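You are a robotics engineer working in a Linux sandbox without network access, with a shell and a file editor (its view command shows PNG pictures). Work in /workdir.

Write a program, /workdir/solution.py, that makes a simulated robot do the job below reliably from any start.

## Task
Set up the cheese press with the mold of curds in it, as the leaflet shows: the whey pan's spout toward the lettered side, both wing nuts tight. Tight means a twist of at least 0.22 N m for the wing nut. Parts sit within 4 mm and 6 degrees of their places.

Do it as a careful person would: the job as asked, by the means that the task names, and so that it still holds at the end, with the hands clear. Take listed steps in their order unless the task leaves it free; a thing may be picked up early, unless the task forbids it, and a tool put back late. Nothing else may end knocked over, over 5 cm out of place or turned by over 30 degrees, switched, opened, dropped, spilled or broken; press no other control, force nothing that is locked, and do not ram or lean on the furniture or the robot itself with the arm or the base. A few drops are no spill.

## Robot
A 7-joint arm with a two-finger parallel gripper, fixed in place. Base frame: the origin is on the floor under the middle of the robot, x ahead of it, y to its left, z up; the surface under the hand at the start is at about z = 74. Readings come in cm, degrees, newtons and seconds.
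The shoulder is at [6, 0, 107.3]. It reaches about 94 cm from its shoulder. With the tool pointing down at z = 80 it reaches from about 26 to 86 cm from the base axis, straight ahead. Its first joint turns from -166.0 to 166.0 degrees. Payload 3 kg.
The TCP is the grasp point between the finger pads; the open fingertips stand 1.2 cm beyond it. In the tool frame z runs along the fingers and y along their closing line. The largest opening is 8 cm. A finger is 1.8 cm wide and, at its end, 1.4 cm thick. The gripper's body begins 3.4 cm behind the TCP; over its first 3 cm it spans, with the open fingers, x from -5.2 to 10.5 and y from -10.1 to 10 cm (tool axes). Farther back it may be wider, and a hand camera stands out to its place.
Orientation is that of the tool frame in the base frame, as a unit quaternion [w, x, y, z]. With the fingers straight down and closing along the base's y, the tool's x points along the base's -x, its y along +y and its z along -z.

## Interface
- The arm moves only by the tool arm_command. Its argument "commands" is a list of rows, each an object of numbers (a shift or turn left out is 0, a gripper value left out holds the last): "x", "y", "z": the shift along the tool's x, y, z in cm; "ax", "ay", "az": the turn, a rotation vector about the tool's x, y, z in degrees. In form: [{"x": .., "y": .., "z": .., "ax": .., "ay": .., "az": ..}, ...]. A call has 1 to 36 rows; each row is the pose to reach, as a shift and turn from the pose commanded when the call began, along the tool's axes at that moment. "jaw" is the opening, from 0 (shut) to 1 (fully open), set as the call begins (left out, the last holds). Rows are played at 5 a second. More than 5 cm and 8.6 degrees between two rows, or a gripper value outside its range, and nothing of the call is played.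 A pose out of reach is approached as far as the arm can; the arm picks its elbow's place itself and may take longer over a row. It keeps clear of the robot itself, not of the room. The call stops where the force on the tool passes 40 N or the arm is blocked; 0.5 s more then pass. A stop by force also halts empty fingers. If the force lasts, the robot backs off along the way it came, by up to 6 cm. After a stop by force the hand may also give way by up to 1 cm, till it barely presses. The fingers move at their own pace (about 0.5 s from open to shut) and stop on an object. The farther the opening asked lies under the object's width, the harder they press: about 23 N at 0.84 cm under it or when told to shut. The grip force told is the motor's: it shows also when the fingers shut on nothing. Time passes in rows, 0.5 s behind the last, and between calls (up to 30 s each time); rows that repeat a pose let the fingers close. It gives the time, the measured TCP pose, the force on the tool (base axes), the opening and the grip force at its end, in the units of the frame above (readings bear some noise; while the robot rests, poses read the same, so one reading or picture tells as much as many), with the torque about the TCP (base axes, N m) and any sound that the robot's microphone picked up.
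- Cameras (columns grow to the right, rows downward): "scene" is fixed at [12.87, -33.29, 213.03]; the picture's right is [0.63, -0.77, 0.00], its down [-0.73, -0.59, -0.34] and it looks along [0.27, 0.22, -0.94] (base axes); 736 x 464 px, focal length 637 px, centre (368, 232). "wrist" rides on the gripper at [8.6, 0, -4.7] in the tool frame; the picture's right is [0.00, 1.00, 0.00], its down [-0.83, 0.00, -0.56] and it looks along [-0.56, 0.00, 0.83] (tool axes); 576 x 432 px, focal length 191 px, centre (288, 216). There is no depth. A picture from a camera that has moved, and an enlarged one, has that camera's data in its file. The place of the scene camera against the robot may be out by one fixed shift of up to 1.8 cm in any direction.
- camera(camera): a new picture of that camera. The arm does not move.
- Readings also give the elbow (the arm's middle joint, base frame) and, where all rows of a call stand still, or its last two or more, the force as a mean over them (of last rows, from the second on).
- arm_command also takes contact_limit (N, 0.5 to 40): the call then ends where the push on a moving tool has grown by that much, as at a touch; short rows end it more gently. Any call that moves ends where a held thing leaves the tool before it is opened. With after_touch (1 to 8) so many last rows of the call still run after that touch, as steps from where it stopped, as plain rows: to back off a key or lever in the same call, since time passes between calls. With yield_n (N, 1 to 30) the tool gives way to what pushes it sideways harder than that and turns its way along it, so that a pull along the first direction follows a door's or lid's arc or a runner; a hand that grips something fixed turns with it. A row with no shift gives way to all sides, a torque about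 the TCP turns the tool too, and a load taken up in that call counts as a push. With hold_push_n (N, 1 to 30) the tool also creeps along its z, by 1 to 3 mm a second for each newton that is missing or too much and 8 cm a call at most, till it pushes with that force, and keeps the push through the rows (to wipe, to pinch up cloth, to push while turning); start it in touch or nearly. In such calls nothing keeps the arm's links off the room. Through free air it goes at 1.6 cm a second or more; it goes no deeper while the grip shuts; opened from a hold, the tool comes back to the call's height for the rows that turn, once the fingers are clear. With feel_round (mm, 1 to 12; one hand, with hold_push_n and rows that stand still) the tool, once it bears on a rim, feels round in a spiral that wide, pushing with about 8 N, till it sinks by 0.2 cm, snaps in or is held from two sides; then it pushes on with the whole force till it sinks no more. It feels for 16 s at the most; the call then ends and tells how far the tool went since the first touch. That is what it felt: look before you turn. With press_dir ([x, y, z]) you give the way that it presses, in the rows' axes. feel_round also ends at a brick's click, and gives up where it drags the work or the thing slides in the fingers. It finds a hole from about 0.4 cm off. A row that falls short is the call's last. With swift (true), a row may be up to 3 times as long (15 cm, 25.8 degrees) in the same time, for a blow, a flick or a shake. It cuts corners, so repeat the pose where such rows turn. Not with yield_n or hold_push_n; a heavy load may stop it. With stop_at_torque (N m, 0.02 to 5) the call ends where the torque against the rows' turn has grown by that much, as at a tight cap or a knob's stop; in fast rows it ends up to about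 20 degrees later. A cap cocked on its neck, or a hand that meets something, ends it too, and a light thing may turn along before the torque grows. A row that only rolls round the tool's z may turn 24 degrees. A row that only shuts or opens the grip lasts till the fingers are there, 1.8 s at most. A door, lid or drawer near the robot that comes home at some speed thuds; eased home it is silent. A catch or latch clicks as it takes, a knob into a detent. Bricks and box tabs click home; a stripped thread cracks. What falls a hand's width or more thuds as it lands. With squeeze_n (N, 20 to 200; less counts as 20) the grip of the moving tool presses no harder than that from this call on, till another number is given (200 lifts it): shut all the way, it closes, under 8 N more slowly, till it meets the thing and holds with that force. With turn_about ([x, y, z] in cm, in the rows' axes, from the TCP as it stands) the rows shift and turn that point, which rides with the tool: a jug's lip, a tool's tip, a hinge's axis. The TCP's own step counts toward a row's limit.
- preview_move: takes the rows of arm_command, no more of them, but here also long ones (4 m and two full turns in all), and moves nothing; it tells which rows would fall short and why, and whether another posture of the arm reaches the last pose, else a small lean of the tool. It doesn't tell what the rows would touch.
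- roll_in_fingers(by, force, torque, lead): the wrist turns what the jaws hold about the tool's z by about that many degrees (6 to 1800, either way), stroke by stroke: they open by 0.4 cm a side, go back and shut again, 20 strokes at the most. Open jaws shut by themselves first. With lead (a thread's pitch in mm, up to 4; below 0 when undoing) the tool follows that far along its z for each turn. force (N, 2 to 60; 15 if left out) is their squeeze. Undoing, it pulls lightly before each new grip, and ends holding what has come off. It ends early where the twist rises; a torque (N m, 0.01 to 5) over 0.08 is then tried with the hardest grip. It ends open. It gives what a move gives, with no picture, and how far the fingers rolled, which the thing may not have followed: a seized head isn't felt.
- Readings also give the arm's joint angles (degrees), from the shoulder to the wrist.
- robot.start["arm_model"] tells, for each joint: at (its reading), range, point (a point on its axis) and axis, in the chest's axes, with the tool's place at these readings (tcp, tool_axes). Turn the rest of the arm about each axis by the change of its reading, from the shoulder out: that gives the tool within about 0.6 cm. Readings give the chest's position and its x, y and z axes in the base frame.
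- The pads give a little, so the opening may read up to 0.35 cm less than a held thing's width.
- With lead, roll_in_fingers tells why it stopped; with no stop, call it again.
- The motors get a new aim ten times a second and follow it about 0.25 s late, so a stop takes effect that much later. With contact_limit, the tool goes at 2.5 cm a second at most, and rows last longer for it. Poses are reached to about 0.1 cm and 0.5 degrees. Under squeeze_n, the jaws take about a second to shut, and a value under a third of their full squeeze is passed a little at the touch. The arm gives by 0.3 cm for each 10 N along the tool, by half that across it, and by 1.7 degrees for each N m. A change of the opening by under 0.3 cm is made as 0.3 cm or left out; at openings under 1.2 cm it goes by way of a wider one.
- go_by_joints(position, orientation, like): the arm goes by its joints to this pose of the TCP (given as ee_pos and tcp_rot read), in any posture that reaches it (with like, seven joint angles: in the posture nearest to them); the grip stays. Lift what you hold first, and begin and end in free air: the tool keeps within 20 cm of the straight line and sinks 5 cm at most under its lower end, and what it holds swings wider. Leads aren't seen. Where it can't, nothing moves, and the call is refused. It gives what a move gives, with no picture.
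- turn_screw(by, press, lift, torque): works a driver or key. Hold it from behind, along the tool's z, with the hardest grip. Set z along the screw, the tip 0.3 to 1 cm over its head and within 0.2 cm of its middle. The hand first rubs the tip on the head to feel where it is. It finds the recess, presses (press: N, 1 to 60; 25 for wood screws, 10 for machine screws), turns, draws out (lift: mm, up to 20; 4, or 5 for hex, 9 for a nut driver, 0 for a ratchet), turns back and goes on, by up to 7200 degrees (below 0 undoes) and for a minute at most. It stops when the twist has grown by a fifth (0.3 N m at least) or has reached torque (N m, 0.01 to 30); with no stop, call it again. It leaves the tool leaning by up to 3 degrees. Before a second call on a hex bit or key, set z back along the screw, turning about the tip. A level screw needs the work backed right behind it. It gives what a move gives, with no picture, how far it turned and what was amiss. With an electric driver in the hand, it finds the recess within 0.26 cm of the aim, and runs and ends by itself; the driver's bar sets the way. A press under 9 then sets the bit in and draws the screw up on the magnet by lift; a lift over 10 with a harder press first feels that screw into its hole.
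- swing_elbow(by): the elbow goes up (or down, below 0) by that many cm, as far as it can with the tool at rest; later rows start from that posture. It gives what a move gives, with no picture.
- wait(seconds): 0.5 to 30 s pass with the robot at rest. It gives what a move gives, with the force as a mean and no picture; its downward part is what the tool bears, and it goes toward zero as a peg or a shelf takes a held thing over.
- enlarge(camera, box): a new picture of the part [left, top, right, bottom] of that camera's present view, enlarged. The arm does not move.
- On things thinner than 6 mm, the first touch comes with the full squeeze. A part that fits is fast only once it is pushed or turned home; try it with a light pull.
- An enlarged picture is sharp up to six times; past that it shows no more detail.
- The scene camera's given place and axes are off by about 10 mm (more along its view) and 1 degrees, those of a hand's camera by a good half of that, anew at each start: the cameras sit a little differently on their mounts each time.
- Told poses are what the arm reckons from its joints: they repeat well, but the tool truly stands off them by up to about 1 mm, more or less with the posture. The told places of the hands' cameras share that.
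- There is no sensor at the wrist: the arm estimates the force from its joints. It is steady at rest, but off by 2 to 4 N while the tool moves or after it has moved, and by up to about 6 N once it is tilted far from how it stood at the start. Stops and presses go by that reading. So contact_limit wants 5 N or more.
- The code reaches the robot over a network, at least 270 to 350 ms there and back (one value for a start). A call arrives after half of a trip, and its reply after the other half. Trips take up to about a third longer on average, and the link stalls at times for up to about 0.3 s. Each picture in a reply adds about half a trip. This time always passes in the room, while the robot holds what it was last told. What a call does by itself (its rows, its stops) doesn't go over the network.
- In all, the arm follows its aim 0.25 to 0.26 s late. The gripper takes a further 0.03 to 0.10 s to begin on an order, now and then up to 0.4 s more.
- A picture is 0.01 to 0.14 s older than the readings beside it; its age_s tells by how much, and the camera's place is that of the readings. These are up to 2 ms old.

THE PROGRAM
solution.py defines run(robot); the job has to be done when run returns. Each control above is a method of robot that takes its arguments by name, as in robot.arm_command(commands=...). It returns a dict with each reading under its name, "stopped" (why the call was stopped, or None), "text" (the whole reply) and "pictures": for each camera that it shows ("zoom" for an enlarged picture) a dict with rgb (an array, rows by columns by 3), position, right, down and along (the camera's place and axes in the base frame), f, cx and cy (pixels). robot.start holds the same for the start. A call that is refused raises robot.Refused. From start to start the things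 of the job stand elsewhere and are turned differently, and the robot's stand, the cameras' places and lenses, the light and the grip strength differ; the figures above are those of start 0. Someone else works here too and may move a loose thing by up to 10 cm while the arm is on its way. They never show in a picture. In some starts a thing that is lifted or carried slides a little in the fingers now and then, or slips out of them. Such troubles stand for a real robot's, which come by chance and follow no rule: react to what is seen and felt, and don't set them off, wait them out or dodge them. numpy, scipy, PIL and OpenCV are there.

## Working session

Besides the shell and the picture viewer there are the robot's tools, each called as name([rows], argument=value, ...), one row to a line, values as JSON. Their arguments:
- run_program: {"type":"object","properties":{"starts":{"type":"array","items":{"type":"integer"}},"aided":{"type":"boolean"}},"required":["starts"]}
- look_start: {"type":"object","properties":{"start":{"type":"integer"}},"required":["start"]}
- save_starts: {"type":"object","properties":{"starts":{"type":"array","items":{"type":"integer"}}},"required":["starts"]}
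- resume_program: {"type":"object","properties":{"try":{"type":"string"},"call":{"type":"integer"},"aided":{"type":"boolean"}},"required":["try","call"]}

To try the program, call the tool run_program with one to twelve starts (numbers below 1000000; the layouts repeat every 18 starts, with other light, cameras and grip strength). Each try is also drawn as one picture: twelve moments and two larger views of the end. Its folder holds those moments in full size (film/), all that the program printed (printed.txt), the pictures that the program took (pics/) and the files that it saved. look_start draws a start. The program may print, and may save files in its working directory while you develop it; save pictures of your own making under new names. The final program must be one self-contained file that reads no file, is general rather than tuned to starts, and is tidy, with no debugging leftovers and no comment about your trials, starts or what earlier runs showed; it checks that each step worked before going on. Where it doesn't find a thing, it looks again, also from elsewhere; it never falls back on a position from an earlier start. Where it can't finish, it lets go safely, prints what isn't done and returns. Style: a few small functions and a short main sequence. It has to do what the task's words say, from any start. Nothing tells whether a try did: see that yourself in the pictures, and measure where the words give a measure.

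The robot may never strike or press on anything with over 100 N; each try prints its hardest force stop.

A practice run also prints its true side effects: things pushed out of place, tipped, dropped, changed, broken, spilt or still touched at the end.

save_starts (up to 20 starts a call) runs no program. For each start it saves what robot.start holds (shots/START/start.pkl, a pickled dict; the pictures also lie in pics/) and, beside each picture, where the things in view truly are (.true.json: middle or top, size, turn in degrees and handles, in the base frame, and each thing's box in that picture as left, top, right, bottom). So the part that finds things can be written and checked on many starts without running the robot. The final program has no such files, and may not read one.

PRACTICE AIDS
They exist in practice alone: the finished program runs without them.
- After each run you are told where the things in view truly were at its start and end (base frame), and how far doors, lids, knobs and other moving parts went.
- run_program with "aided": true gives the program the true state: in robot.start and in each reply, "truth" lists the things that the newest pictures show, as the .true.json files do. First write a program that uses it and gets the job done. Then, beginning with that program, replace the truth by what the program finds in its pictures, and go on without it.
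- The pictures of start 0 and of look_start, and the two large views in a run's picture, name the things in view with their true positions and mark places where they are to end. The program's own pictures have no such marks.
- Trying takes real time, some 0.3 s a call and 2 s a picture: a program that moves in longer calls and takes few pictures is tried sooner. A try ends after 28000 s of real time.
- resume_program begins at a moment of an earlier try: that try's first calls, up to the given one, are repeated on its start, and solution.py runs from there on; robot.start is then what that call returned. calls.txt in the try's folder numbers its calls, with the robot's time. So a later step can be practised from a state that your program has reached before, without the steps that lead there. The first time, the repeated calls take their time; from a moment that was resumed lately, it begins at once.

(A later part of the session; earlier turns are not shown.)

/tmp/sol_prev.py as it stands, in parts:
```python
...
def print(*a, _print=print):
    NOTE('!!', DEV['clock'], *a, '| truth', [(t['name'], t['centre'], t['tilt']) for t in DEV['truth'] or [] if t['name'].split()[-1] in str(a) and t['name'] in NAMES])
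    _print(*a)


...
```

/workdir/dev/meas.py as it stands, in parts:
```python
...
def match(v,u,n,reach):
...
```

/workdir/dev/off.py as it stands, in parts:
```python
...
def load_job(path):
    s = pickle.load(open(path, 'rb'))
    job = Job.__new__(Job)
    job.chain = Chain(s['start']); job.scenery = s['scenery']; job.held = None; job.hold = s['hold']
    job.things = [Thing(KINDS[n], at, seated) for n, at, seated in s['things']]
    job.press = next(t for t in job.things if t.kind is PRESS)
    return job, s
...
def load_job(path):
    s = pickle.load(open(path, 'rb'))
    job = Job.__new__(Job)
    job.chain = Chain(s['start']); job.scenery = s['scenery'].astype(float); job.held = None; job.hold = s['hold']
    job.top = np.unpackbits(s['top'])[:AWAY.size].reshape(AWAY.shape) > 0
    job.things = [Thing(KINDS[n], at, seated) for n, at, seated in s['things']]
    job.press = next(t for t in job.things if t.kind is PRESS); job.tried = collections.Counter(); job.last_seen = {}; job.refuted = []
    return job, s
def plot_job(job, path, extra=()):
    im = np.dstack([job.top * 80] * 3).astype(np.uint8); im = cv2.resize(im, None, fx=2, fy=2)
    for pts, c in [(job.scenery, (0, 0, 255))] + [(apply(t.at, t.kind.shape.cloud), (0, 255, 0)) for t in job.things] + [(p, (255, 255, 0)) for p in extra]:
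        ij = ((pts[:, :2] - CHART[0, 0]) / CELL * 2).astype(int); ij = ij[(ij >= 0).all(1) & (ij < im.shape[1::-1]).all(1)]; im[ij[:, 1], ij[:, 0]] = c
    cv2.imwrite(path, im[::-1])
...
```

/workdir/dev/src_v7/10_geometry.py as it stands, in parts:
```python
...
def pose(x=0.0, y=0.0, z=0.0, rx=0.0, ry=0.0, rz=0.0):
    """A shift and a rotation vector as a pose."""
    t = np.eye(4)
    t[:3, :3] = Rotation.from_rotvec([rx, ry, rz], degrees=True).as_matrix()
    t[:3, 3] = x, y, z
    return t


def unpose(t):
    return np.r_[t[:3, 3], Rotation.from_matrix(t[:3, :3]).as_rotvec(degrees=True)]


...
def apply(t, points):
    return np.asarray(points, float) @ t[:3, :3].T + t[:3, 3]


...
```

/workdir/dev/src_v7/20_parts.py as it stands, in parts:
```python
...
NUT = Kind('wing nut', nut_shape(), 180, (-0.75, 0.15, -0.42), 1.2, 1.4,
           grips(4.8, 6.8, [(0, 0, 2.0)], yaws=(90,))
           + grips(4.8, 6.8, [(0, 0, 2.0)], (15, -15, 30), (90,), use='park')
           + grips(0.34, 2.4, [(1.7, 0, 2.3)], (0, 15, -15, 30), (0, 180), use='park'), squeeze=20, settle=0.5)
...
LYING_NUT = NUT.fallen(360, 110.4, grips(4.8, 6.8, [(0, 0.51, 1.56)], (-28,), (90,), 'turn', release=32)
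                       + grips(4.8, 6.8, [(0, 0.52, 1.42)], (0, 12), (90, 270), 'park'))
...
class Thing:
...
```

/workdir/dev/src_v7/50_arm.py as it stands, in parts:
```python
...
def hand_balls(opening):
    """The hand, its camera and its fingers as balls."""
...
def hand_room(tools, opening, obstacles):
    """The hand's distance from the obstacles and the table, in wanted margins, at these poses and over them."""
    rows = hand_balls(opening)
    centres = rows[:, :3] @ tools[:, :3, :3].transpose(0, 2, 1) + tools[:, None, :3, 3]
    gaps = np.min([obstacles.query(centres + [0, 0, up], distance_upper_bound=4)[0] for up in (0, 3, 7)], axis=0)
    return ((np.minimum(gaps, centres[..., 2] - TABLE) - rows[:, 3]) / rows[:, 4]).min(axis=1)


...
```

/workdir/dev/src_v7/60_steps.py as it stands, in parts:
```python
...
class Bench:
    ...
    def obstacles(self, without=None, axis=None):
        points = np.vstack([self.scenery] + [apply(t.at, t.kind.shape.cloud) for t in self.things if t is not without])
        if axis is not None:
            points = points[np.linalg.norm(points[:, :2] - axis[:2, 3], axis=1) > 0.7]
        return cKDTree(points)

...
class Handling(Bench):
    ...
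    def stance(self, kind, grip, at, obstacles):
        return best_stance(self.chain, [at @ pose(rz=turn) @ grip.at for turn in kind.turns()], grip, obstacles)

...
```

View /workdir/dev/a.png

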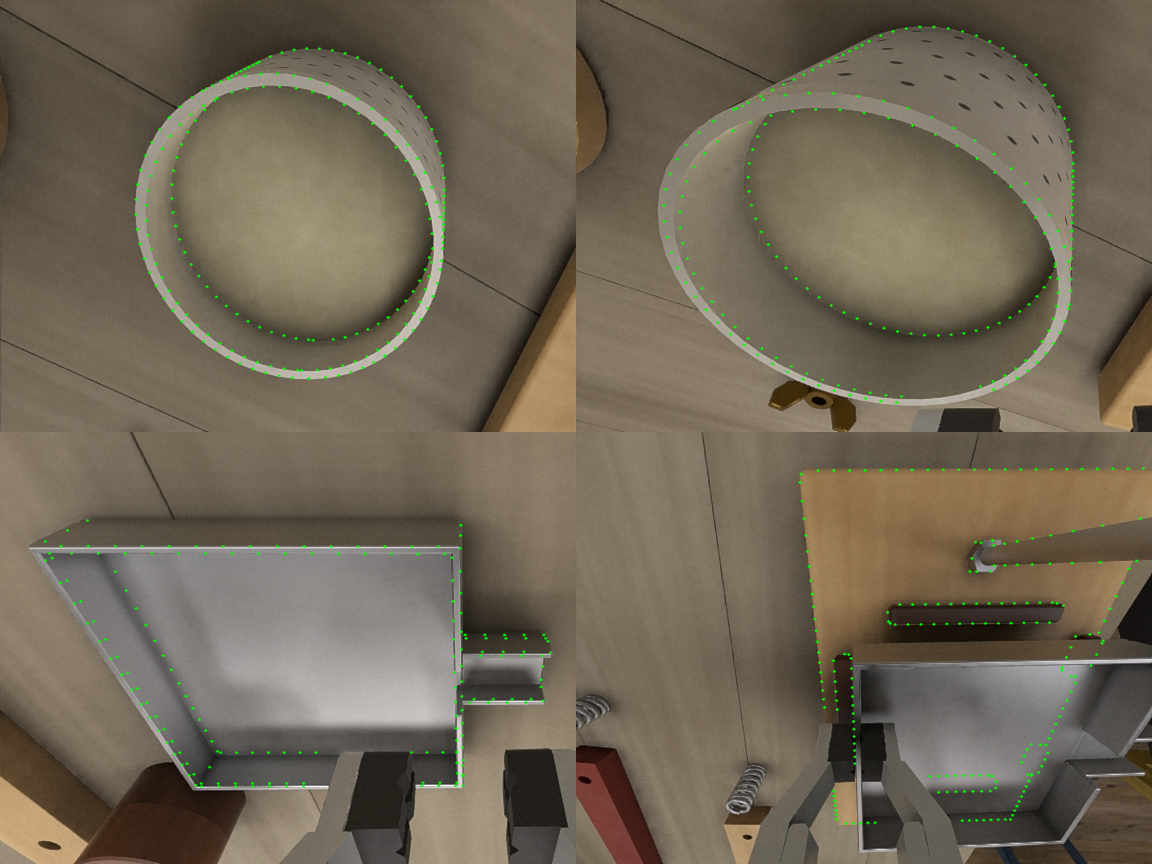

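```bash
cd /workdir; cat > dev/t35.py <<'EOF'
import glob,re,collections,numpy as np
S=collections.defaultdict(list)
for d in sorted(sum((glob.glob(f'runs/{a}*') for a in ('033','039','042','051','054')),[])):
    stage=None;n=0;lying=False
    for l in open(d+'/log.txt',errors='ignore'):
        if l.startswith('> '): stage=l.split()[1]; n=0; up=' seat ' in l; seen=set()
        if l.startswith('seat'): stage='after' if stage=='put' else 'nut'; n=0
        if l.startswith(' SURVEY'): stage=None
        m=re.match(r' fit p(\d+) (.*) q ([\d.]+) at .* err \[(.*?)\] \S+ true tilt (\d+)',l)
        if m and stage in('reach','after','carry','put'):
            name,q,err,tilt=m.group(2),float(m.group(3)),np.array(m.group(4).split(),float),int(m.group(5))
            good=np.linalg.norm(err[:2])<0.45 and tilt<8 and abs(err[2])<0.5
            if name=='cheese press': S[name,'press',good].append((q,d)); continue
            n+=1
            if stage=='reach' and up and n<=2: S[name,f'sight{n}',good].append((q,d))
            elif stage=='after' : S[name,'seated',good].append((q,d))
            elif stage=='put' or stage=='reach' and up and m.group(1) not in seen: S[name,'held',good].append((q,d)); seen.add(m.group(1))
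for k in sorted(S):
    v=sorted(S[k]); q=[x[0] for x in v]
    print(f'{k[0]:14s}{k[1]:7s}','good' if k[2] else 'BAD ',len(q),'med',np.median(q), (q[:6] if k[2] else q[::-1][:8]), v[0 if k[2] else -1][1][5:])
EOF
python3 dev/t35.py
```

```text
cheese mold   held    BAD  2 med 0.345 [0.37, 0.32] 054_start124
cheese mold   held    good 210 med 0.85 [0.41, 0.45, 0.48, 0.62, 0.69, 0.72] 042_start90
cheese mold   seated  good 52 med 0.72 [0.55, 0.56, 0.57, 0.58, 0.59, 0.61] 054_start123
cheese mold   sight1  good 70 med 0.91 [0.87, 0.87, 0.87, 0.87, 0.87, 0.88] 033_start65
cheese mold   sight2  BAD  10 med 0.05500000000000001 [0.1, 0.08, 0.08, 0.07, 0.07, 0.04, 0.04, 0.04] 054_start122
cheese mold   sight2  good 60 med 0.74 [0.47, 0.52, 0.52, 0.52, 0.58, 0.6] 054_start111
cheese press  press   good 1290 med 0.91 [0.65, 0.66, 0.67, 0.67, 0.69, 0.69] 054_start123
follower disc held    BAD  2 med 0.18000000000000002 [0.28, 0.08] 033_start71
follower disc held    good 210 med 0.65 [0.31, 0.47, 0.49, 0.49, 0.5, 0.51] 042_start97
follower disc seated  good 52 med 0.77 [0.64, 0.65, 0.66, 0.68, 0.69, 0.7] 042_start95
follower disc sight1  good 62 med 0.925 [0.84, 0.86, 0.87, 0.88, 0.89, 0.89] 051_start104
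follower disc sight2  BAD  3 med 0.04 [0.08, 0.04, 0.02] 033_start59
follower disc sight2  good 59 med 0.9 [0.69, 0.84, 0.85, 0.86, 0.87, 0.87] 054_start122
press spring  held    BAD  56 med 0.7 [0.88, 0.85, 0.84, 0.83, 0.79, 0.79, 0.79, 0.77] 054_start115
press spring  held    good 358 med 0.73 [0.33, 0.47, 0.48, 0.49, 0.5, 0.5] 042_start100
press spring  seated  BAD  3 med 0.74 [0.77, 0.74, 0.71] 051_start103
press spring  seated  good 102 med 0.765 [0.6, 0.63, 0.63, 0.65, 0.68, 0.68] 033_start64
press spring  sight1  BAD  6 med 0.495 [0.69, 0.67, 0.57, 0.42, 0.42, 0.4] 051_start103
press spring  sight1  good 108 med 0.66 [0.43, 0.46, 0.47, 0.47, 0.49, 0.51] 039_start74
press spring  sight2  BAD  7 med 0.43 [0.74, 0.7, 0.45, 0.43, 0.43, 0.34, 0.0] 051_start103
press spring  sight2  good 107 med 0.76 [0.61, 0.65, 0.65, 0.65, 0.65, 0.66] 039_start78
pressure bar  held    BAD  2 med 0.475 [0.77, 0.18] 051_start110
pressure bar  held    good 210 med 0.96 [0.74, 0.75, 0.75, 0.77, 0.8, 0.8] 051_start104
pressure bar  seated  good 52 med 0.88 [0.78, 0.78, 0.78, 0.8, 0.8, 0.82] 039_start78
pressure bar  sight1  BAD  2 med 0.375 [0.42, 0.33] 042_start92
pressure bar  sight1  good 60 med 1.0 [0.98, 0.98, 0.98, 0.99, 0.99, 0.99] 039_start80
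pressure bar  sight2  BAD  1 med 0.4 [0.4] 042_start92
pressure bar  sight2  good 60 med 0.97 [0.91, 0.92, 0.92, 0.92, 0.93, 0.94] 033_start71
pusher block  held    BAD  1 med 0.24 [0.24] 051_start113
pusher block  held    good 211 med 0.95 [0.31, 0.51, 0.85, 0.86, 0.86, 0.86] 033_start55
pusher block  seated  good 52 med 0.82 [0.7, 0.75, 0.75, 0.76, 0.76, 0.77] 042_start97
pusher block  sight1  good 56 med 0.88 [0.83, 0.84, 0.84, 0.84, 0.85, 0.85] 051_start104
pusher block  sight2  good 56 med 0.88 [0.75, 0.77, 0.78, 0.81, 0.82, 0.84] 033_start60
top bar       held    BAD  1 med 0.76 [0.76] 033_start64
top bar       held    good 209 med 0.98 [0.89, 0.9, 0.93, 0.94, 0.94, 0.94] 039_start84
top bar       seated  good 50 med 0.95 [0.86, 0.88, 0.9, 0.91, 0.91, 0.91] 033_start54
top bar       sight1  BAD  1 med 0.15 [0.15] 051_start113
top bar       sight1  good 61 med 0.98 [0.86, 0.89, 0.89, 0.91, 0.91, 0.91] 054_start123
top bar       sight2  good 61 med 0.94 [0.84, 0.84, 0.85, 0.86, 0.86, 0.89] 039_start78
whey pan      held    BAD  9 med 0.38 [0.78, 0.56, 0.52, 0.48, 0.38, 0.37, 0.35, 0.33] 051_start110
whey pan      held    good 223 med 0.75 [0.5, 0.59, 0.6, 0.61, 0.61, 0.61] 042_start95
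whey pan      seated  good 59 med 0.69 [0.28, 0.46, 0.48, 0.51, 0.53, 0.55] 033_start61
whey pan      sight1  good 67 med 0.77 [0.62, 0.66, 0.66, 0.67, 0.69, 0.69] 039_start80
whey pan      sight2  BAD  3 med 0.06 [0.13, 0.06, 0.05] 054_start116
whey pan      sight2  good 63 med 0.75 [0.53, 0.62, 0.63, 0.63, 0.63, 0.64] 054_start111
wing nut      held    good 208 med 0.92 [0.62, 0.67, 0.78, 0.8, 0.82, 0.83] 054_start121
wing nut      sight1  good 112 med 0.91 [0.81, 0.84, 0.84, 0.86, 0.87, 0.87] 054_start123
wing nut      sight2  BAD  1 med 0.05 [0.05] 033_start71
wing nut      sight2  good 111 med 0.92 [0.83, 0.85, 0.85, 0.86, 0.86, 0.87] 039_start86
```

```bash
cd /workdir; n=$(grep -an "checkpoint put6" runs/054_start118/log.txt | cut -d: -f1); tail -n +$n runs/054_start118/log.txt | grep -av "^   #" | cut -c1-220 | head -70
```

```text
== checkpoint put6 call 266 clock 554.6 real 601
> reach spring g0 turn cost 6.5 sw 0
 fit p122 press spring q 0.32 at [79.54 -8.6  74.  ] tilt 0.0 moved [-0.05 -0.11  0.    0.   -0.   -0.49] err [-0.16  0.5   0.3 ] -0.0 true tilt 90
 fit p123 press spring q 0.38 at [79.78 -8.6  74.  ] tilt 0.0 moved [-0.01 -0.02  0.    0.   -0.   -2.04] err [0.08 0.5  0.3 ] -0.0 true tilt 90
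!! 573.0 Again: the spring is not where it was. | truth [('press spring', [61.8, 10.9, 92.5], 0), ('press spring', [79.7, -9.1, 75.0], 90)]
> recover 
> seek spring
 SURVEY 7
 FIND spring LYING0 [79.96 -8.85] -31 err 0.37 TRUE [([61.8, 10.9, 92.5], 0), ([79.7, -9.1, 75.0], 90)] 0
> reach spring g4 park cost 7.1 sw 0
 fit p131 press spring q 0.32 at [80.14 -8.51 74.  ] tilt 0.0 moved [-0.01 -0.17  0.   -0.   -0.    1.09] err [0.44 0.59 0.3 ] 0.0 true tilt 90
 fit p132 press spring q 0.35 at [79.83 -8.18 74.  ] tilt 0.0 moved [ 0.13 -0.03  0.    0.   -0.   -0.08] err [0.13 0.92 0.3 ] -0.0 true tilt 90
!! 603.0 Again: the spring is not where it was. | truth [('press spring', [61.8, 10.9, 92.5], 0), ('press spring', [79.7, -9.1, 75.0], 90)]
> recover 
> seek spring
 SURVEY 8
 FIND spring LYING0 [79.35 -9.19] 40 err 0.36 TRUE [([61.8, 10.9, 92.5], 0), ([79.7, -9.1, 75.0], 90)] 0
> reach spring g1 park cost 7.2 sw 0
 fit p140 press spring q 0.37 at [80.38 -9.5  74.  ] tilt 0.0 moved [0.06 0.   0.   0.   0.   0.84] err [ 0.68 -0.4   0.3 ] 0.0 true tilt 90
 fit p141 press spring q 0.51 at [79.96 -9.25 74.  ] tilt 0.0 moved [-0.02 -0.01  0.    0.    0.   -0.47] err [ 0.26 -0.15  0.3 ] 0.0 true tilt 90
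 fit p142 press spring q 0.54 at [79.96 -9.26 77.02] tilt 0.17 moved [-0.01 -0.01 -0.02  0.03  0.16 -0.02] err [ 0.36 -0.16  0.32] 0.0 true tilt 90
 fit p142 press spring q 0.7 at [79.84 -9.17 77.11] tilt 5.48 moved [-0.01 -0.   -0.1   0.06 -1.53  0.76] err [ 0.24 -0.07  0.41] -0.0 true tilt 90
> park
> recover 
> seek spring
 SURVEY 9
 FIND spring LYING0 [59.31 41.33] 137 err 0.13 TRUE [([61.8, 10.9, 92.5], 0), ([59.3, 41.2, 75.0], 90)] 0
> reach spring g1 park cost 7.0 sw 0
 fit p150 press spring q 0.38 at [59.57 41.59 74.  ] tilt 0.0 moved [-0.01 -0.03  0.   -0.    0.    1.22] err [0.27 0.39 0.3 ] 0.0 true tilt 90
 fit p151 press spring q 0.56 at [59.46 41.45 74.  ] tilt 0.0 moved [-0.01 -0.02  0.   -0.    0.   -0.48] err [0.16 0.25 0.3 ] -0.0 true tilt 90
 fit p152 press spring q 0.76 at [59.46 41.42 77.  ] tilt 0.12 moved [ 0.02 -0.02 -0.    0.05  0.11 -0.01] err [0.06 0.22 0.4 ] -0.0 true tilt 90
 fit p152 press spring q 0.82 at [58.95 40.93 77.11] tilt 14.63 moved [ 0.33  0.   -0.2   0.05  0.63  0.37] err [-0.45 -0.27  0.51] 0.0 true tilt 90
> park
> recover 
> seek spring
 SURVEY 10
 FIND spring LYING0 [104.74  -5.62] 177 err 46.01 TRUE [([61.8, 10.9, 92.5], 0), ([59.5, 41.4, 75.0], 90)] 0
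!! 726.8 Again: the spring cannot be reached. | truth [('press spring', [61.8, 10.9, 92.5], 0), ('press spring', [59.5, 41.4, 75.0], 90)]
> recover 
> seek spring
 SURVEY 11
 FIND spring LYING0 [59.52 41.55] 136 err 0.15 TRUE [([61.8, 10.9, 92.5], 0), ([59.5, 41.4, 75.0], 90)] 0
> reach spring g1 park cost 7.0 sw 0
 fit p167 press spring q 0.39 at [60.09 42.1  74.  ] tilt 0.0 moved [-0.03 -0.02  0.    0.   -0.   -0.22] err [0.59 0.7  0.3 ] 0.0 true tilt 90
 fit p168 press spring q 0.57 at [59.75 41.78 74.  ] tilt 0.0 moved [ 0.03 -0.03  0.    0.    0.    0.76] err [0.25 0.38 0.3 ] 0.0 true tilt 90
 fit p169 press spring q 0.57 at [59.74 41.76 76.97] tilt 0.11 moved [ 0.01  0.    0.03 -0.01  0.11 -0.05] err [0.24 0.26 0.37] -0.0 true tilt 90
 fit p169 press spring q 0.76 at [59.57 41.65 76.91] tilt 10.58 moved [ 0.05  0.04 -0.03 -0.11  3.57  1.19] err [0.07 0.15 0.31] 0.0 true tilt 90
> park
> recover 
> seek spring
 SURVEY 12
 FIND spring LYING0 [59.32 41.44] 133 err 0.16 TRUE [([61.8, 10.9, 92.5], 0), ([59.4, 41.3, 75.0], 90)] 0
> reach spring g1 park cost 7.0 sw 0
 fit p177 press spring q 0.41 at [59.94 41.98 74.  ] tilt 0.0 moved [-0.02  0.04  0.   -0.   -0.   -0.46] err [0.54 0.68 0.3 ] -0.0 true tilt 90
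 fit p178 press spring q 0.58 at [59.64 41.67 74.  ] tilt 0.0 moved [ 0.   -0.07  0.    0.    0.    0.85] err [0.24 0.37 0.3 ] 0.0 true tilt 90
 fit p179 press spring q 0.48 at [59.64 41.66 76.99] tilt 0.02 moved [ 0.01 -0.    0.01  0.01  0.02  0.09] err [0.24 0.46 0.29] 0.0 true tilt 90
 fit p179 press spring q 0.81 at [58.93 40.98 77.26] tilt 11.71 moved [ 0.37  0.02 -0.22 -0.05  1.21  0.43] err [-0.47 -0.22  0.56] -0.0 true tilt 90
> park
> recover 
> seek spring
 SURVEY 13
 FIND spring LYING0 [59.43 41.27] 137 err 0.07 TRUE [([61.8, 10.9, 92.5], 0), ([59.4, 41.2, 75.0], 90)] 0
> reach spring g1 park cost 7.0 sw 0
 fit p187 press spring q 0.41 at [59.7  41.52 74.  ] tilt 0.0 moved [ 0.01 -0.03  0.   -0.   -0.    0.14] err [0.3  0.32 0.3 ] 0.0 true tilt 90
 fit p188 press spring q 0.56 at [59.53 41.39 74.  ] tilt 0.0 moved [0.03 0.01 0.   0.   0.   1.38] err [0.13 0.19 0.3 ] 0.0 true tilt 90
 fit p189 press spring q 0.65 at [59.55 41.4  77.04] tilt 0.1 moved [-0.02 -0.01 -0.04  0.03  0.1  -0.01] err [0.05 0.3  0.34] 0.0 true tilt 90
 fit p189 press spring q 0.78 at [58.99 40.87 77.42] tilt 10.65 moved [ 0.45 -0.   -0.23 -0.01  0.15  1.71] err [-0.51 -0.23  0.72] -0.0 true tilt 90
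> park
> recover 
> seek spring
```

```bash
cd /workdir; n=$(grep -an "checkpoint run_down9" runs/054_start124/log.txt | cut -d: -f1); tail -n +$n runs/054_start124/log.txt | grep -av "^   #" | grep -av "^ fit.*" | cut -c1-220 | head -60; sed -n "$((n+1)),$((n+28))p" runs/054_start124/log.txt | cut -c1-200
```

```text
== checkpoint run_down9 call 404 clock 871.3 real 900
> reach wing nut g0 seat cost 0.3 sw 0
!! 900.1 Again: the arm did not arrive (stopped in row 10: the held thing left the tool; the commanded pose is now the measured one). | truth []
> recover 
> seek wing nut
 SURVEY 5
 FIND wing nut LYING1 [77.49 31.02] 89 err 1.52 TRUE [([33.3, 30.0, 97.1], 0), ([77.5, 29.5, 75.0], 93)] 0
!! 906.1 Again: the wing nut cannot be reached. | truth [('wing nut', [33.3, 30.0, 97.1], 0), ('wing nut', [77.5, 29.5, 75.0], 93)]
> recover 
> seek wing nut
 SURVEY 6
 FIND wing nut LYING1 [77.31 29.45] -83 err 0.2 TRUE [([33.3, 30.0, 97.1], 0), ([77.5, 29.5, 75.0], 93)] 0
!! 914.9 Again: the wing nut cannot be reached. | truth [('wing nut', [33.3, 30.0, 97.1], 0), ('wing nut', [77.5, 29.5, 75.0], 93)]
> recover 
> seek wing nut
 SURVEY 7
 FIND wing nut LYING1 [77.28 29.42] -83 err 0.23 TRUE [([33.3, 30.0, 97.1], 0), ([77.5, 29.5, 75.0], 93)] 0
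 SURVEY 8
 ASKEW 0.6 [77.6  29.76 74.19] tilt 24.24
!! 953.3 Again: the wing nut cannot be reached. | truth [('wing nut', [33.3, 30.0, 97.1], 0), ('wing nut', [77.5, 29.5, 75.0], 93)]
> recover 
> seek wing nut
 SURVEY 9
 FIND wing nut LYING1 [77.88 30.82] -161 err 1.37 TRUE [([33.3, 30.0, 97.1], 0), ([77.5, 29.5, 75.0], 93)] 0
!! 992.0 Again: the wing nut cannot be reached. | truth [('wing nut', [33.3, 30.0, 97.1], 0), ('wing nut', [77.5, 29.5, 75.0], 93)]
> recover 
> seek wing nut
 SURVEY 10
 FIND wing nut LYING1 [78.49 28.92] 146 err 1.14 TRUE [([33.3, 30.0, 97.1], 0), ([77.5, 29.5, 75.0], 93)] 0
> reach wing nut g0 turn cost 6.6 sw 0
!! 1012.6 Again: the wing nut is not where it was. | truth [('wing nut', [33.3, 30.0, 97.1], 0), ('wing nut', [77.5, 29.5, 75.0], 93)]
> recover 
> seek wing nut
 SURVEY 11
 FIND wing nut  NONE TRUE [([33.3, 30.0, 97.1], 0), ([77.5, 29.5, 75.0], 93)] 0
 SURVEY 12
 FIND wing nut LYING2 [78.23 30.41] 7 err 1.17 TRUE [([33.3, 30.0, 97.1], 0), ([77.5, 29.5, 75.0], 93)] 0
!! 1034.5 Again: the wing nut cannot be reached. | truth [('wing nut', [33.3, 30.0, 97.1], 0), ('wing nut', [77.5, 29.5, 75.0], 93)]
> recover 
> seek wing nut
 SURVEY 13
 FIND wing nut  NONE TRUE [([33.3, 30.0, 97.1], 0), ([77.5, 29.5, 75.0], 93)] 0
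 SURVEY 14
 FIND wing nut  NONE TRUE [([33.3, 30.0, 97.1], 0), ([77.5, 29.5, 75.0], 93)] 0
 SURVEY 15
 FIND wing nut  [77.45 29.18] 84 err 0.33 TRUE [([33.3, 30.0, 97.1], 0), ([77.5, 29.5, 75.0], 93)] 0
> reach wing nut g11 park cost 8.1 sw 0
!! 1092.2 Again: the wing nut is not where it was. | truth [('wing nut', [33.3, 30.0, 97.1], 0), ('wing nut', [77.5, 29.5, 75.0], 93)]
> recover 
> seek wing nut
 SURVEY 16
 FIND wing nut  NONE TRUE [([33.3, 30.0, 97.1], 0), ([77.5, 29.5, 75.0], 93)] 0
 SURVEY 17
 FIND wing nut  NONE TRUE [([33.3, 30.0, 97.1], 0), ([77.5, 29.5, 75.0], 93)] 0
 SURVEY 18
 FIND wing nut LYING2 [78.49 29.94] -137 err 1.09 TRUE [([33.3, 30.0, 97.1], 0), ([77.5, 29.5, 75.0], 93)] 0
!! 1128.2 Again: the wing nut cannot be reached. | truth [('wing nut', [33.3, 30.0, 97.1], 0), ('wing nut', [77.5, 29.5, 75.0], 93)]
> recover 
> seek wing nut
 SURVEY 19
> reach wing nut g0 seat cost 0.3 sw 0
   #405 873s arm 3 [ 0.    0.   -5.85  0.    0.   -0.  ]  -> [ 33.16  30.01 103.68] F [-1.1 -0.2 -0.8] M [-0.06 -0.12 -0.15] w 6.8 0.1 57  
   #406 877s arm 18 [-39.44  -6.99   0.    -0.     0.    22.16]  -> [ 70.27  14.86 103.47] F [-0.1  1.1 -1. ] M [-0.36  0.05 -0.02] w 6.8 0.0 [ 22  21 -10  95   4  64  44]  
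   #407 878s arm 2 [0. 0. 0. 0. 0. 0.] {'jaw': 0.85} -> [ 70.25  14.89 103.48] F [ 0.   1.1 -1. ] M [-0.36  0.06 -0.02] w 6.8 0.1 45  
 fit p146 wing nut q 0.92 at [70.35 14.99 74.  ] tilt 0.0 moved [-0.01  0.03  0.    0.   -0.    0.13] err [0.05 0.09 0.  ] -0.2 true tilt 0
   #409 889s arm 36 [-0.09 -0.05 21.54  0.26 -0.18 -0.05] {'contact_limit': 12} -> [70.29 14.86 82.01] F [ 0.5  1.6 -0.2] M [-0.23 -0.03  0.12] w 6.8 0.0 [ 20  39  -8 101   7  40  43]  
 fit p147 wing nut q 0.97 at [70.36 15.   74.  ] tilt 0.0 moved [ 0.01 -0.01  0.    0.    0.    0.05] err [0.06 0.1  0.  ] -0.2 true tilt 0
   #411 892s arm 8 [ 0.04  0.11  3.56 -0.2   0.07 -0.14] {'contact_limit': 12} -> [70.28 14.94 78.39] F [-1.8  1.7 -0.3] M [-0.23 -0.33 -0.01] w 6.8 0.0 [ 20  43  -7 100   8  37  43]  
   #412 894s arm 5 [ 0.  -0.   2.5  0.   0.   0. ] {'contact_limit': 8} -> [70.3  14.92 75.96] F [-0.4  1.5  0.1] M [-0.14  0.01 -0.05] w 6.8 0.0 42  
   #413 895s arm 2 [0. 0. 0. 0. 0. 0.] {'jaw': 0.0, 'squeeze_n': 20} -> [70.29 14.9  75.94] F [-0.3  1.   0.5] M [-0.08  0.02 -0.05] w 4.68 22.4 42  
   #414 897s arm 3 [ 0.  0. -3.  0.  0. -0.]  -> [70.26 14.92 78.94] F [-1.2  2.4  0.8] M [-0.2  -0.23  0.06] w 4.68 22.2 43  
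 fit p148 wing nut q 0.92 at [70.34 15.01 76.97] tilt 0.0 moved [ 0.02 -0.    0.03  0.    0.    0.03] err [ 0.04  0.11 -0.03] -0.2 true tilt 0
 fit p148 wing nut q 0.93 at [70.35 14.99 76.95] tilt 0.21 moved [ 0.16 -0.   -0.1   0.19 -0.1   0.25] err [ 0.05  0.09 -0.05] -0.4 true tilt 0
   #416 900s arm 10 [ -0.03  -0.08 -26.03  -0.    -0.    -0.  ]  -> [ 70.28  14.84 104.79] F [-0.6  0.4  0.8] M [ 0.   -0.12 -0.14] w 0.0 17.2 [21 21 -9 94  3 65 45] stopped in row 10: the held thing 
!! 900.1 Again: the arm did not arrive (stopped in row 10: the held thing left the tool; the commanded pose is now the measured one). | truth []
> recover 
   #417 901s arm 2 [0. 0. 0. 0. 0. 0.] {'jaw': 0.0} -> [ 70.27  14.85 104.78] F [-0.1  1.   1.3] M [-0.01 -0.1  -0.07] w 0.0 17.1 45  
   #418 903s arm 2 [0. 0. 0. 0. 0. 0.] {'jaw': 0.85} -> [ 70.27  14.85 104.78] F [-0.1  0.9  0.9] M [ 0.01 -0.1  -0.06] w 6.8 0.0 45  
> seek wing nut
   #419 906s arm 11 [  4.    -4.4   -7.17  -0.14   0.22 -47.34]  -> [ 64.49  13.48 111.91] F [-0.4  1.5 -0.5] M [-0.11 -0.09 -0.07] w 6.8 0.1 [ 18   8  -5 102   1  71   0]  
 SURVEY 5
 FIND wing nut LYING1 [77.49 31.02] 89 err 1.52 TRUE [([33.3, 30.0, 97.1], 0), ([77.5, 29.5, 75.0], 93)] 0
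!! 906.1 Again: the wing nut cannot be reached. | truth [('wing nut', [33.3, 30.0, 97.1], 0), ('wing nut', [77.5, 29.5, 75.0], 93)]
> recover 
   #427 914s arm 2 [0. 0. 0. 0. 0. 0.] {'jaw': 0.85} -> [ 64.5   13.5  111.91] F [-0.5  1.4 -0.1] M [-0.1  -0.1  -0.07] w 6.8 0.1 0  
> seek wing nut
   #428 915s arm 2 [ 0.04 -0.01 -0.03  0.26 -0.12 -0.3 ]  -> [ 64.49  13.5  111.92] F [ 0.2 -0.3 -1.2] M [ 0.06 -0.11 -0.02] w 6.8 0.1 0  
 SURVEY 6
```

```bash
cd /workdir; cat dev/t21.py; python3 dev/t21.py 054_start124 "[77.5,29.5,75]" 5 6 8 15; cat > dev/t36.py <<'EOF'
exec(open('/workdir/dev/off.py').read())
job,s=load_job('runs/054_start124/cp_run_down9.pkl')
job.things=[t for t in job.things if not (t.kind is NUT and not t.seated)]
nut=Thing(LYING_NUT,pose(77.3,29.45,74,rz=-83)); job.things.append(nut)
plot_job(job,'dev/b.png')
ob=job.obstacles(nut)
for g in LYING_NUT.grips:
    tools=np.array([nut.at@g.at])
    h=hand_room(tools,g.opening,ob)
    rows=hand_balls(g.opening); c=apply(tools[0],rows[:,:3]); gap=(ob.query(c)[0]-rows[:,3])/rows[:,4]; k=gap.argmin()
    print(g.use,unpose(g.at),h,rows[k],ob.data[ob.query(c[k])[1]],job.stance(LYING_NUT,g,nut.at,ob).cost)
EOF
python3 dev/t36.py
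```

```text
exec(open('/workdir/dev/off.py').read())
run=sys.argv[1]; p=np.array(eval(sys.argv[2])); ims=[]
for n in sys.argv[3:]:
    for v in saved(f'runs/{run}/sv{n}.pkl')[0]:
        c=v.pixels(p); s=int(v.scale(p)*22)
        ims.append(cv2.resize(cv2.getRectSubPix(np.ascontiguousarray(v.rgb[...,::-1]),(s,s),(float(c[0]),float(c[1]))),(380,380),interpolation=cv2.INTER_CUBIC))
while len(ims)%3: ims.append(0*ims[0])
cv2.imwrite('dev/a.png',np.vstack([np.hstack(ims[i:i+3]) for i in range(0,len(ims),3)]))
turn [  0.     0.51   1.56 111.63 111.63 -27.83] [-1.29] [  1.2  -5.5 -12.3   1.8   1.2] [83.91 35.57 85.95] inf
park [  0.     0.52   1.42 127.28 127.28   0.  ] [-1.42] [-0.45 -3.85  0.75  0.45  0.2 ] [77.06 33.32 74.65] inf
park [   0.      0.52    1.42  127.28 -127.28   -0.  ] [-1.42] [0.45 3.85 0.75 0.45 0.2 ] [77.06 33.32 74.65] inf
park [   0.      0.52    1.42 -120.95 -120.95  -12.71] [-1.95] [-0.45 -3.85  0.75  0.45  0.2 ] [77.06 33.32 74.65] inf
park [   0.      0.52    1.42  120.95 -120.95   12.71] [-1.57] [0.   3.85 0.75 0.45 0.2 ] [77.06 33.32 74.65] inf
```

View /workdir/dev/a.png

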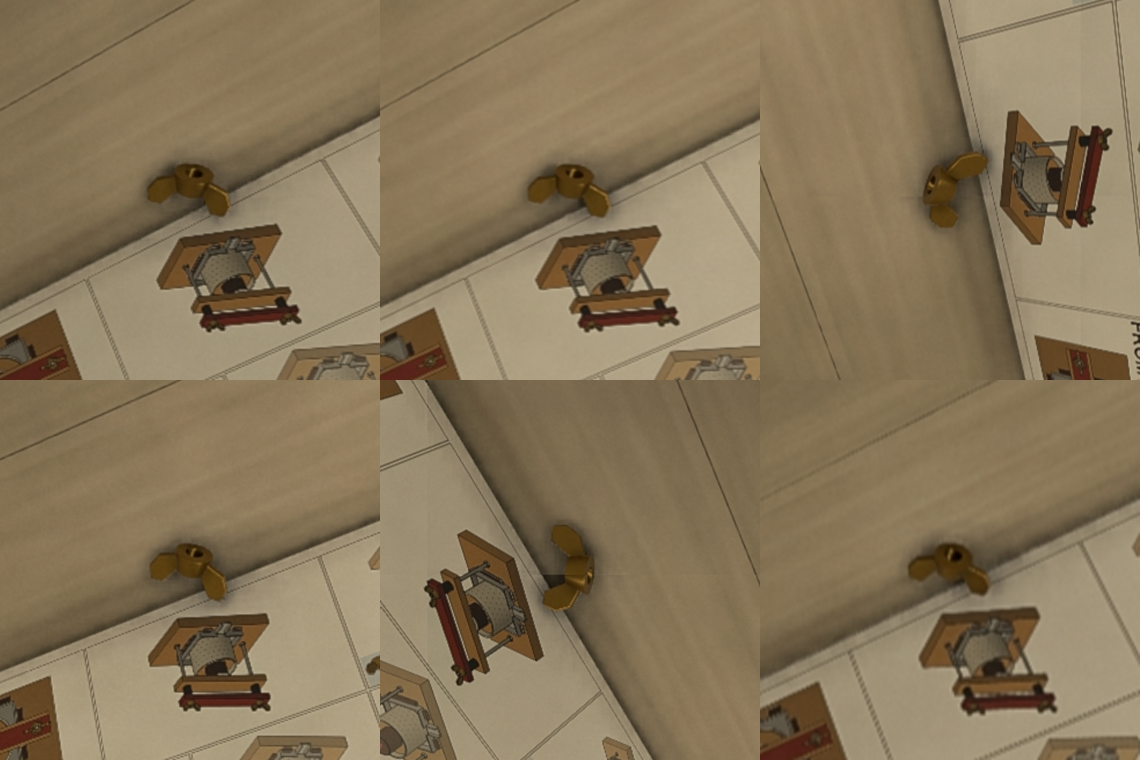

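View /workdir/runs/054_start124/film.png

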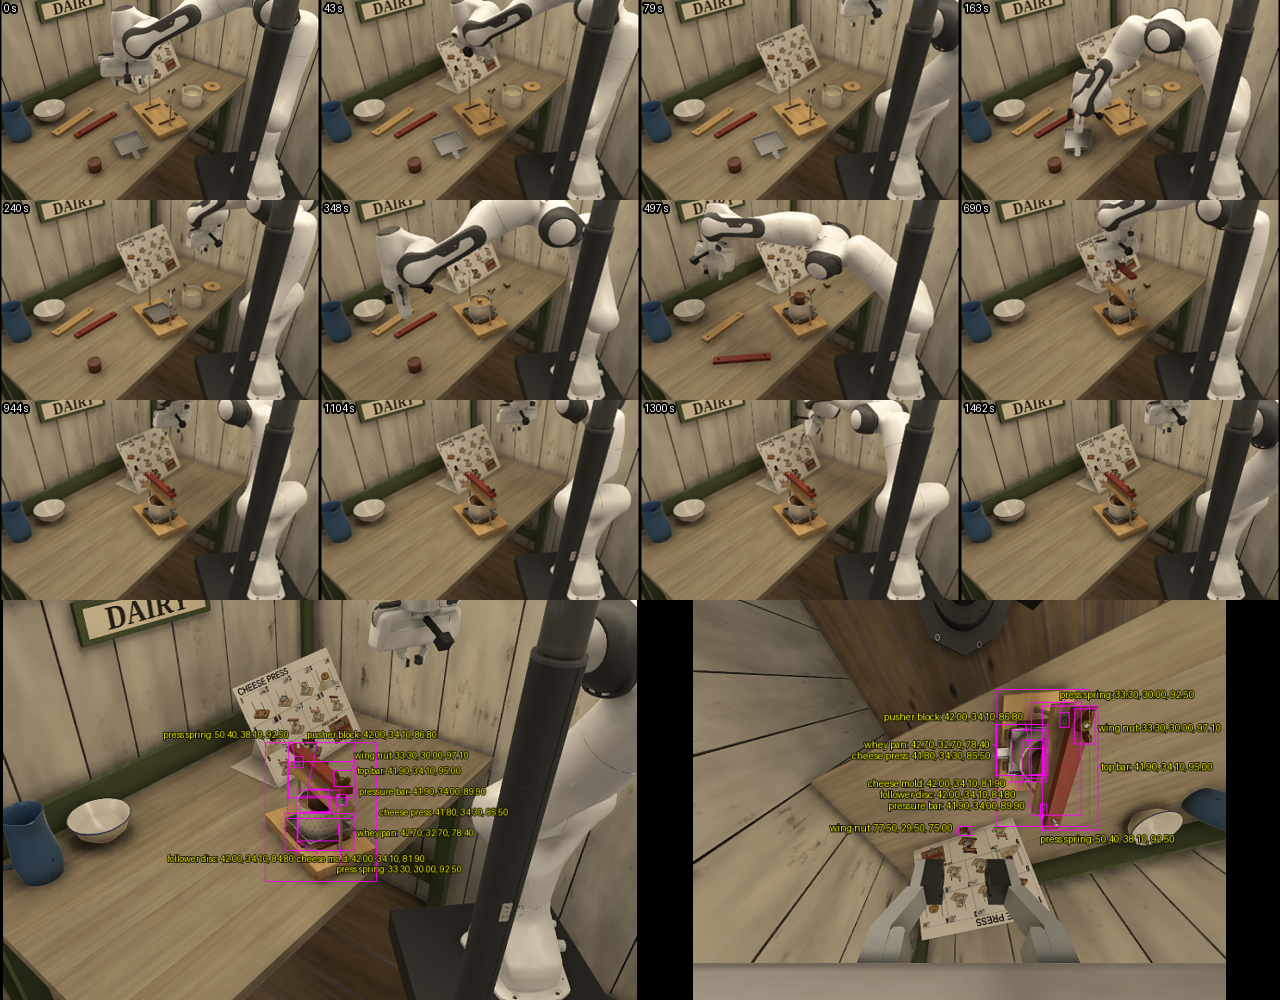

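```bash
cd /workdir; for r in 122 111; do grep -a -B4 -A1 "REFUSED" runs/054_start$r/log.txt | cut -c1-200; done; grep -a -A12 "REFUSED" runs/054_start122/log.txt | tail -14 | cut -c1-200
```

```text
 fit p228 wing nut q 0.88 at [56.48 -8.22 77.04] tilt 0.15 moved [-0.04 -0.01 -0.04 -0.14 -0.06  0.04] err [ 0.08 -0.22  0.04] 0.0 true tilt 0
 fit p228 wing nut q 0.9 at [56.46 -8.19 77.02] tilt 0.3 moved [ 0.07 -0.01 -0.01 -0.3  -3.46 -0.12] err [ 0.06 -0.19  0.02] 0.2 true tilt 0
   #521 1035s arm 10 [ -0.19  -0.09 -25.97   0.    -0.    -0.  ]  -> [ 56.42  -7.92 104.96] F [ 3.1  0.8 -2.8] M [0.   0.47 0.  ] w 4.67 18.2 [ -56   -7   46  128    6   58 -141]  
   #522 1042s arm 28 [-24.36   6.69   0.15   0.4    0.44 134.16]  -> [ 36.37   7.35 104.99] F [ 2.2  0.6 -1.5] M [0.14 0.32 0.07] w 4.67 18.2 [-51 -74  53 156  50  90 -25]  
   REFUSED go_by_joints it found no way there; nothing moved
!! 1041.6 Again: the arm cannot go there (it found no way there; nothing moved). | truth []
> recover 
   #523 1043s arm 2 [0. 0. 0. 0. 0. 0.] {'jaw': 0.0} -> [ 36.38   7.35 104.98] F [ 2.1  1.3 -2. ] M [0.09 0.32 0.06] w 4.67 18.9 -25  
> park
   #524 1049s arm 21 [  6.86  37.15   0.01  -0.06  -0.55 -97.16]  -> [ 34.05  45.07 104.76] F [ 2.2  0.8 -1.1] M [0.17 0.37 0.13] w 4.67 18.2 [-51 -91  67 117  79 111 -80]  
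   REFUSED go_by_joints it found no way there; nothing moved
!! 1049.0 Again: the arm cannot go there (it found no way there; nothing moved). | truth []
> recover 
   #525 1051s arm 2 [0. 0. 0. 0. 0. 0.] {'jaw': 0.0} -> [ 34.01  45.05 104.77] F [ 2.   0.7 -1.3] M [0.19 0.33 0.16] w 4.67 18.8 -80  
> park
   #526 1053s arm 2 [ 0.11  0.07 -0.24  0.01 -0.53 -0.32]  -> [ 33.94  44.98 105.09] F [ 2.7  2.6 -0.9] M [-0.04  0.39  0.14] w 4.67 19.0 -80  
   REFUSED go_by_joints it found no way there; nothing moved
!! 1052.7 Again: the arm cannot go there (it found no way there; nothing moved). | truth []
   #212 458s arm 3 [-0.02  0.03 -0.14 -0.41  0.62  2.45]  -> [ 36.83  22.45 111.91] F [ 0.3 -1.8  0.7] M [ 0.12  0.03 -0.11] w 2.58 0.2 -3  
 SURVEY 11
 FIND mold  NONE TRUE [([40.3, 24.9, 78.1], 0)] 0
   #220 481s arm 17 [ 21.72  34.39 -10.02   0.04   0.2  -64.59]  -> [ -0.96  37.39 122.06] F [-0.2 -1.7  0.9] M [ 0.04 -0.07 -0.09] w 2.58 0.0 [ 63 -37  27 127  16  87 -16]  
   REFUSED go_by_joints it found no way there; nothing moved
!! 481.1 Again: the arm cannot go there (it found no way there; nothing moved). | truth []
   #526 1053s arm 2 [ 0.11  0.07 -0.24  0.01 -0.53 -0.32]  -> [ 33.94  44.98 105.09] F [ 2.7  2.6 -0.9] M [-0.04  0.39  0.14] w 4.67 19.0 -80  
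   REFUSED go_by_joints it found no way there; nothing moved
!! 1052.7 Again: the arm cannot go there (it found no way there; nothing moved). | truth []
> recover 
   #527 1054s arm 2 [0. 0. 0. 0. 0. 0.] {'jaw': 0.0} -> [ 33.95  44.98 105.08] F [ 2.7  2.6 -1. ] M [-0.04  0.38  0.13] w 4.67 18.0 -80  
> park
   #528 1056s arm 2 [-0.  0.  0. -0.  0.  0.]  -> [ 33.95  44.98 105.08] F [ 2.8  2.6 -0.9] M [-0.02  0.39  0.14] w 4.67 18.4 -80  
   #529 1060s go_ 0   -> [ 34.01  44.99 105.03] F [1.3 0.  0.1] M [ 0.1   0.32 -0.12] w 4.67 18.5 [ 19  -2  39 124   2  57 -34]  
   #530 1062s go_ 0   -> [ 34.03  44.96 105.05] F [ 1.5  1.6 -0.9] M [-0.13  0.39 -0.06] w 4.67 18.2 [ 35  -2  23 124   1  57 -33]  
   #531 1064s go_ 0   -> [ 34.03  44.96 105.04] F [ 2.4  0.2 -1.5] M [-0.01  0.45  0.  ] w 4.67 18.4 [ 56  -2   2 124   0  57 -32]  
   #532 1075s arm 36 [ 0.17  0.15 26.5   0.   -0.   -0.  ] {'contact_limit': 12} -> [34.02 44.99 78.5 ] F [ 1.4 -0.3 -0.9] M [0.19 0.22 0.15] w 4.67 18.1 [ 57  27   1 130  -2  22 -31]  
   #533 1077s arm 7 [0.02 0.01 2.5  0.   0.   0.  ] {'contact_limit': 7} -> [34.01 44.97 76.  ] F [1.9 0.  0. ] M [0.07 0.21 0.12] w 4.67 18.8 -31  
   #534 1079s arm 2 [0. 0. 0. 0. 0. 0.] {'jaw': 0.85} -> [34.01 44.97 75.99] F [1.9 0.  0.3] M [0.07 0.2  0.14] w 6.78 0.1 -31  
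   #535 1080s arm 2 [0. 0. 0. 0. 0. 0.] {'jaw': 0.85} -> [34.01 44.97 75.99] F [1.8 0.  0.3] M [0.07 0.2  0.13] w 6.78 0.1 -31  
```

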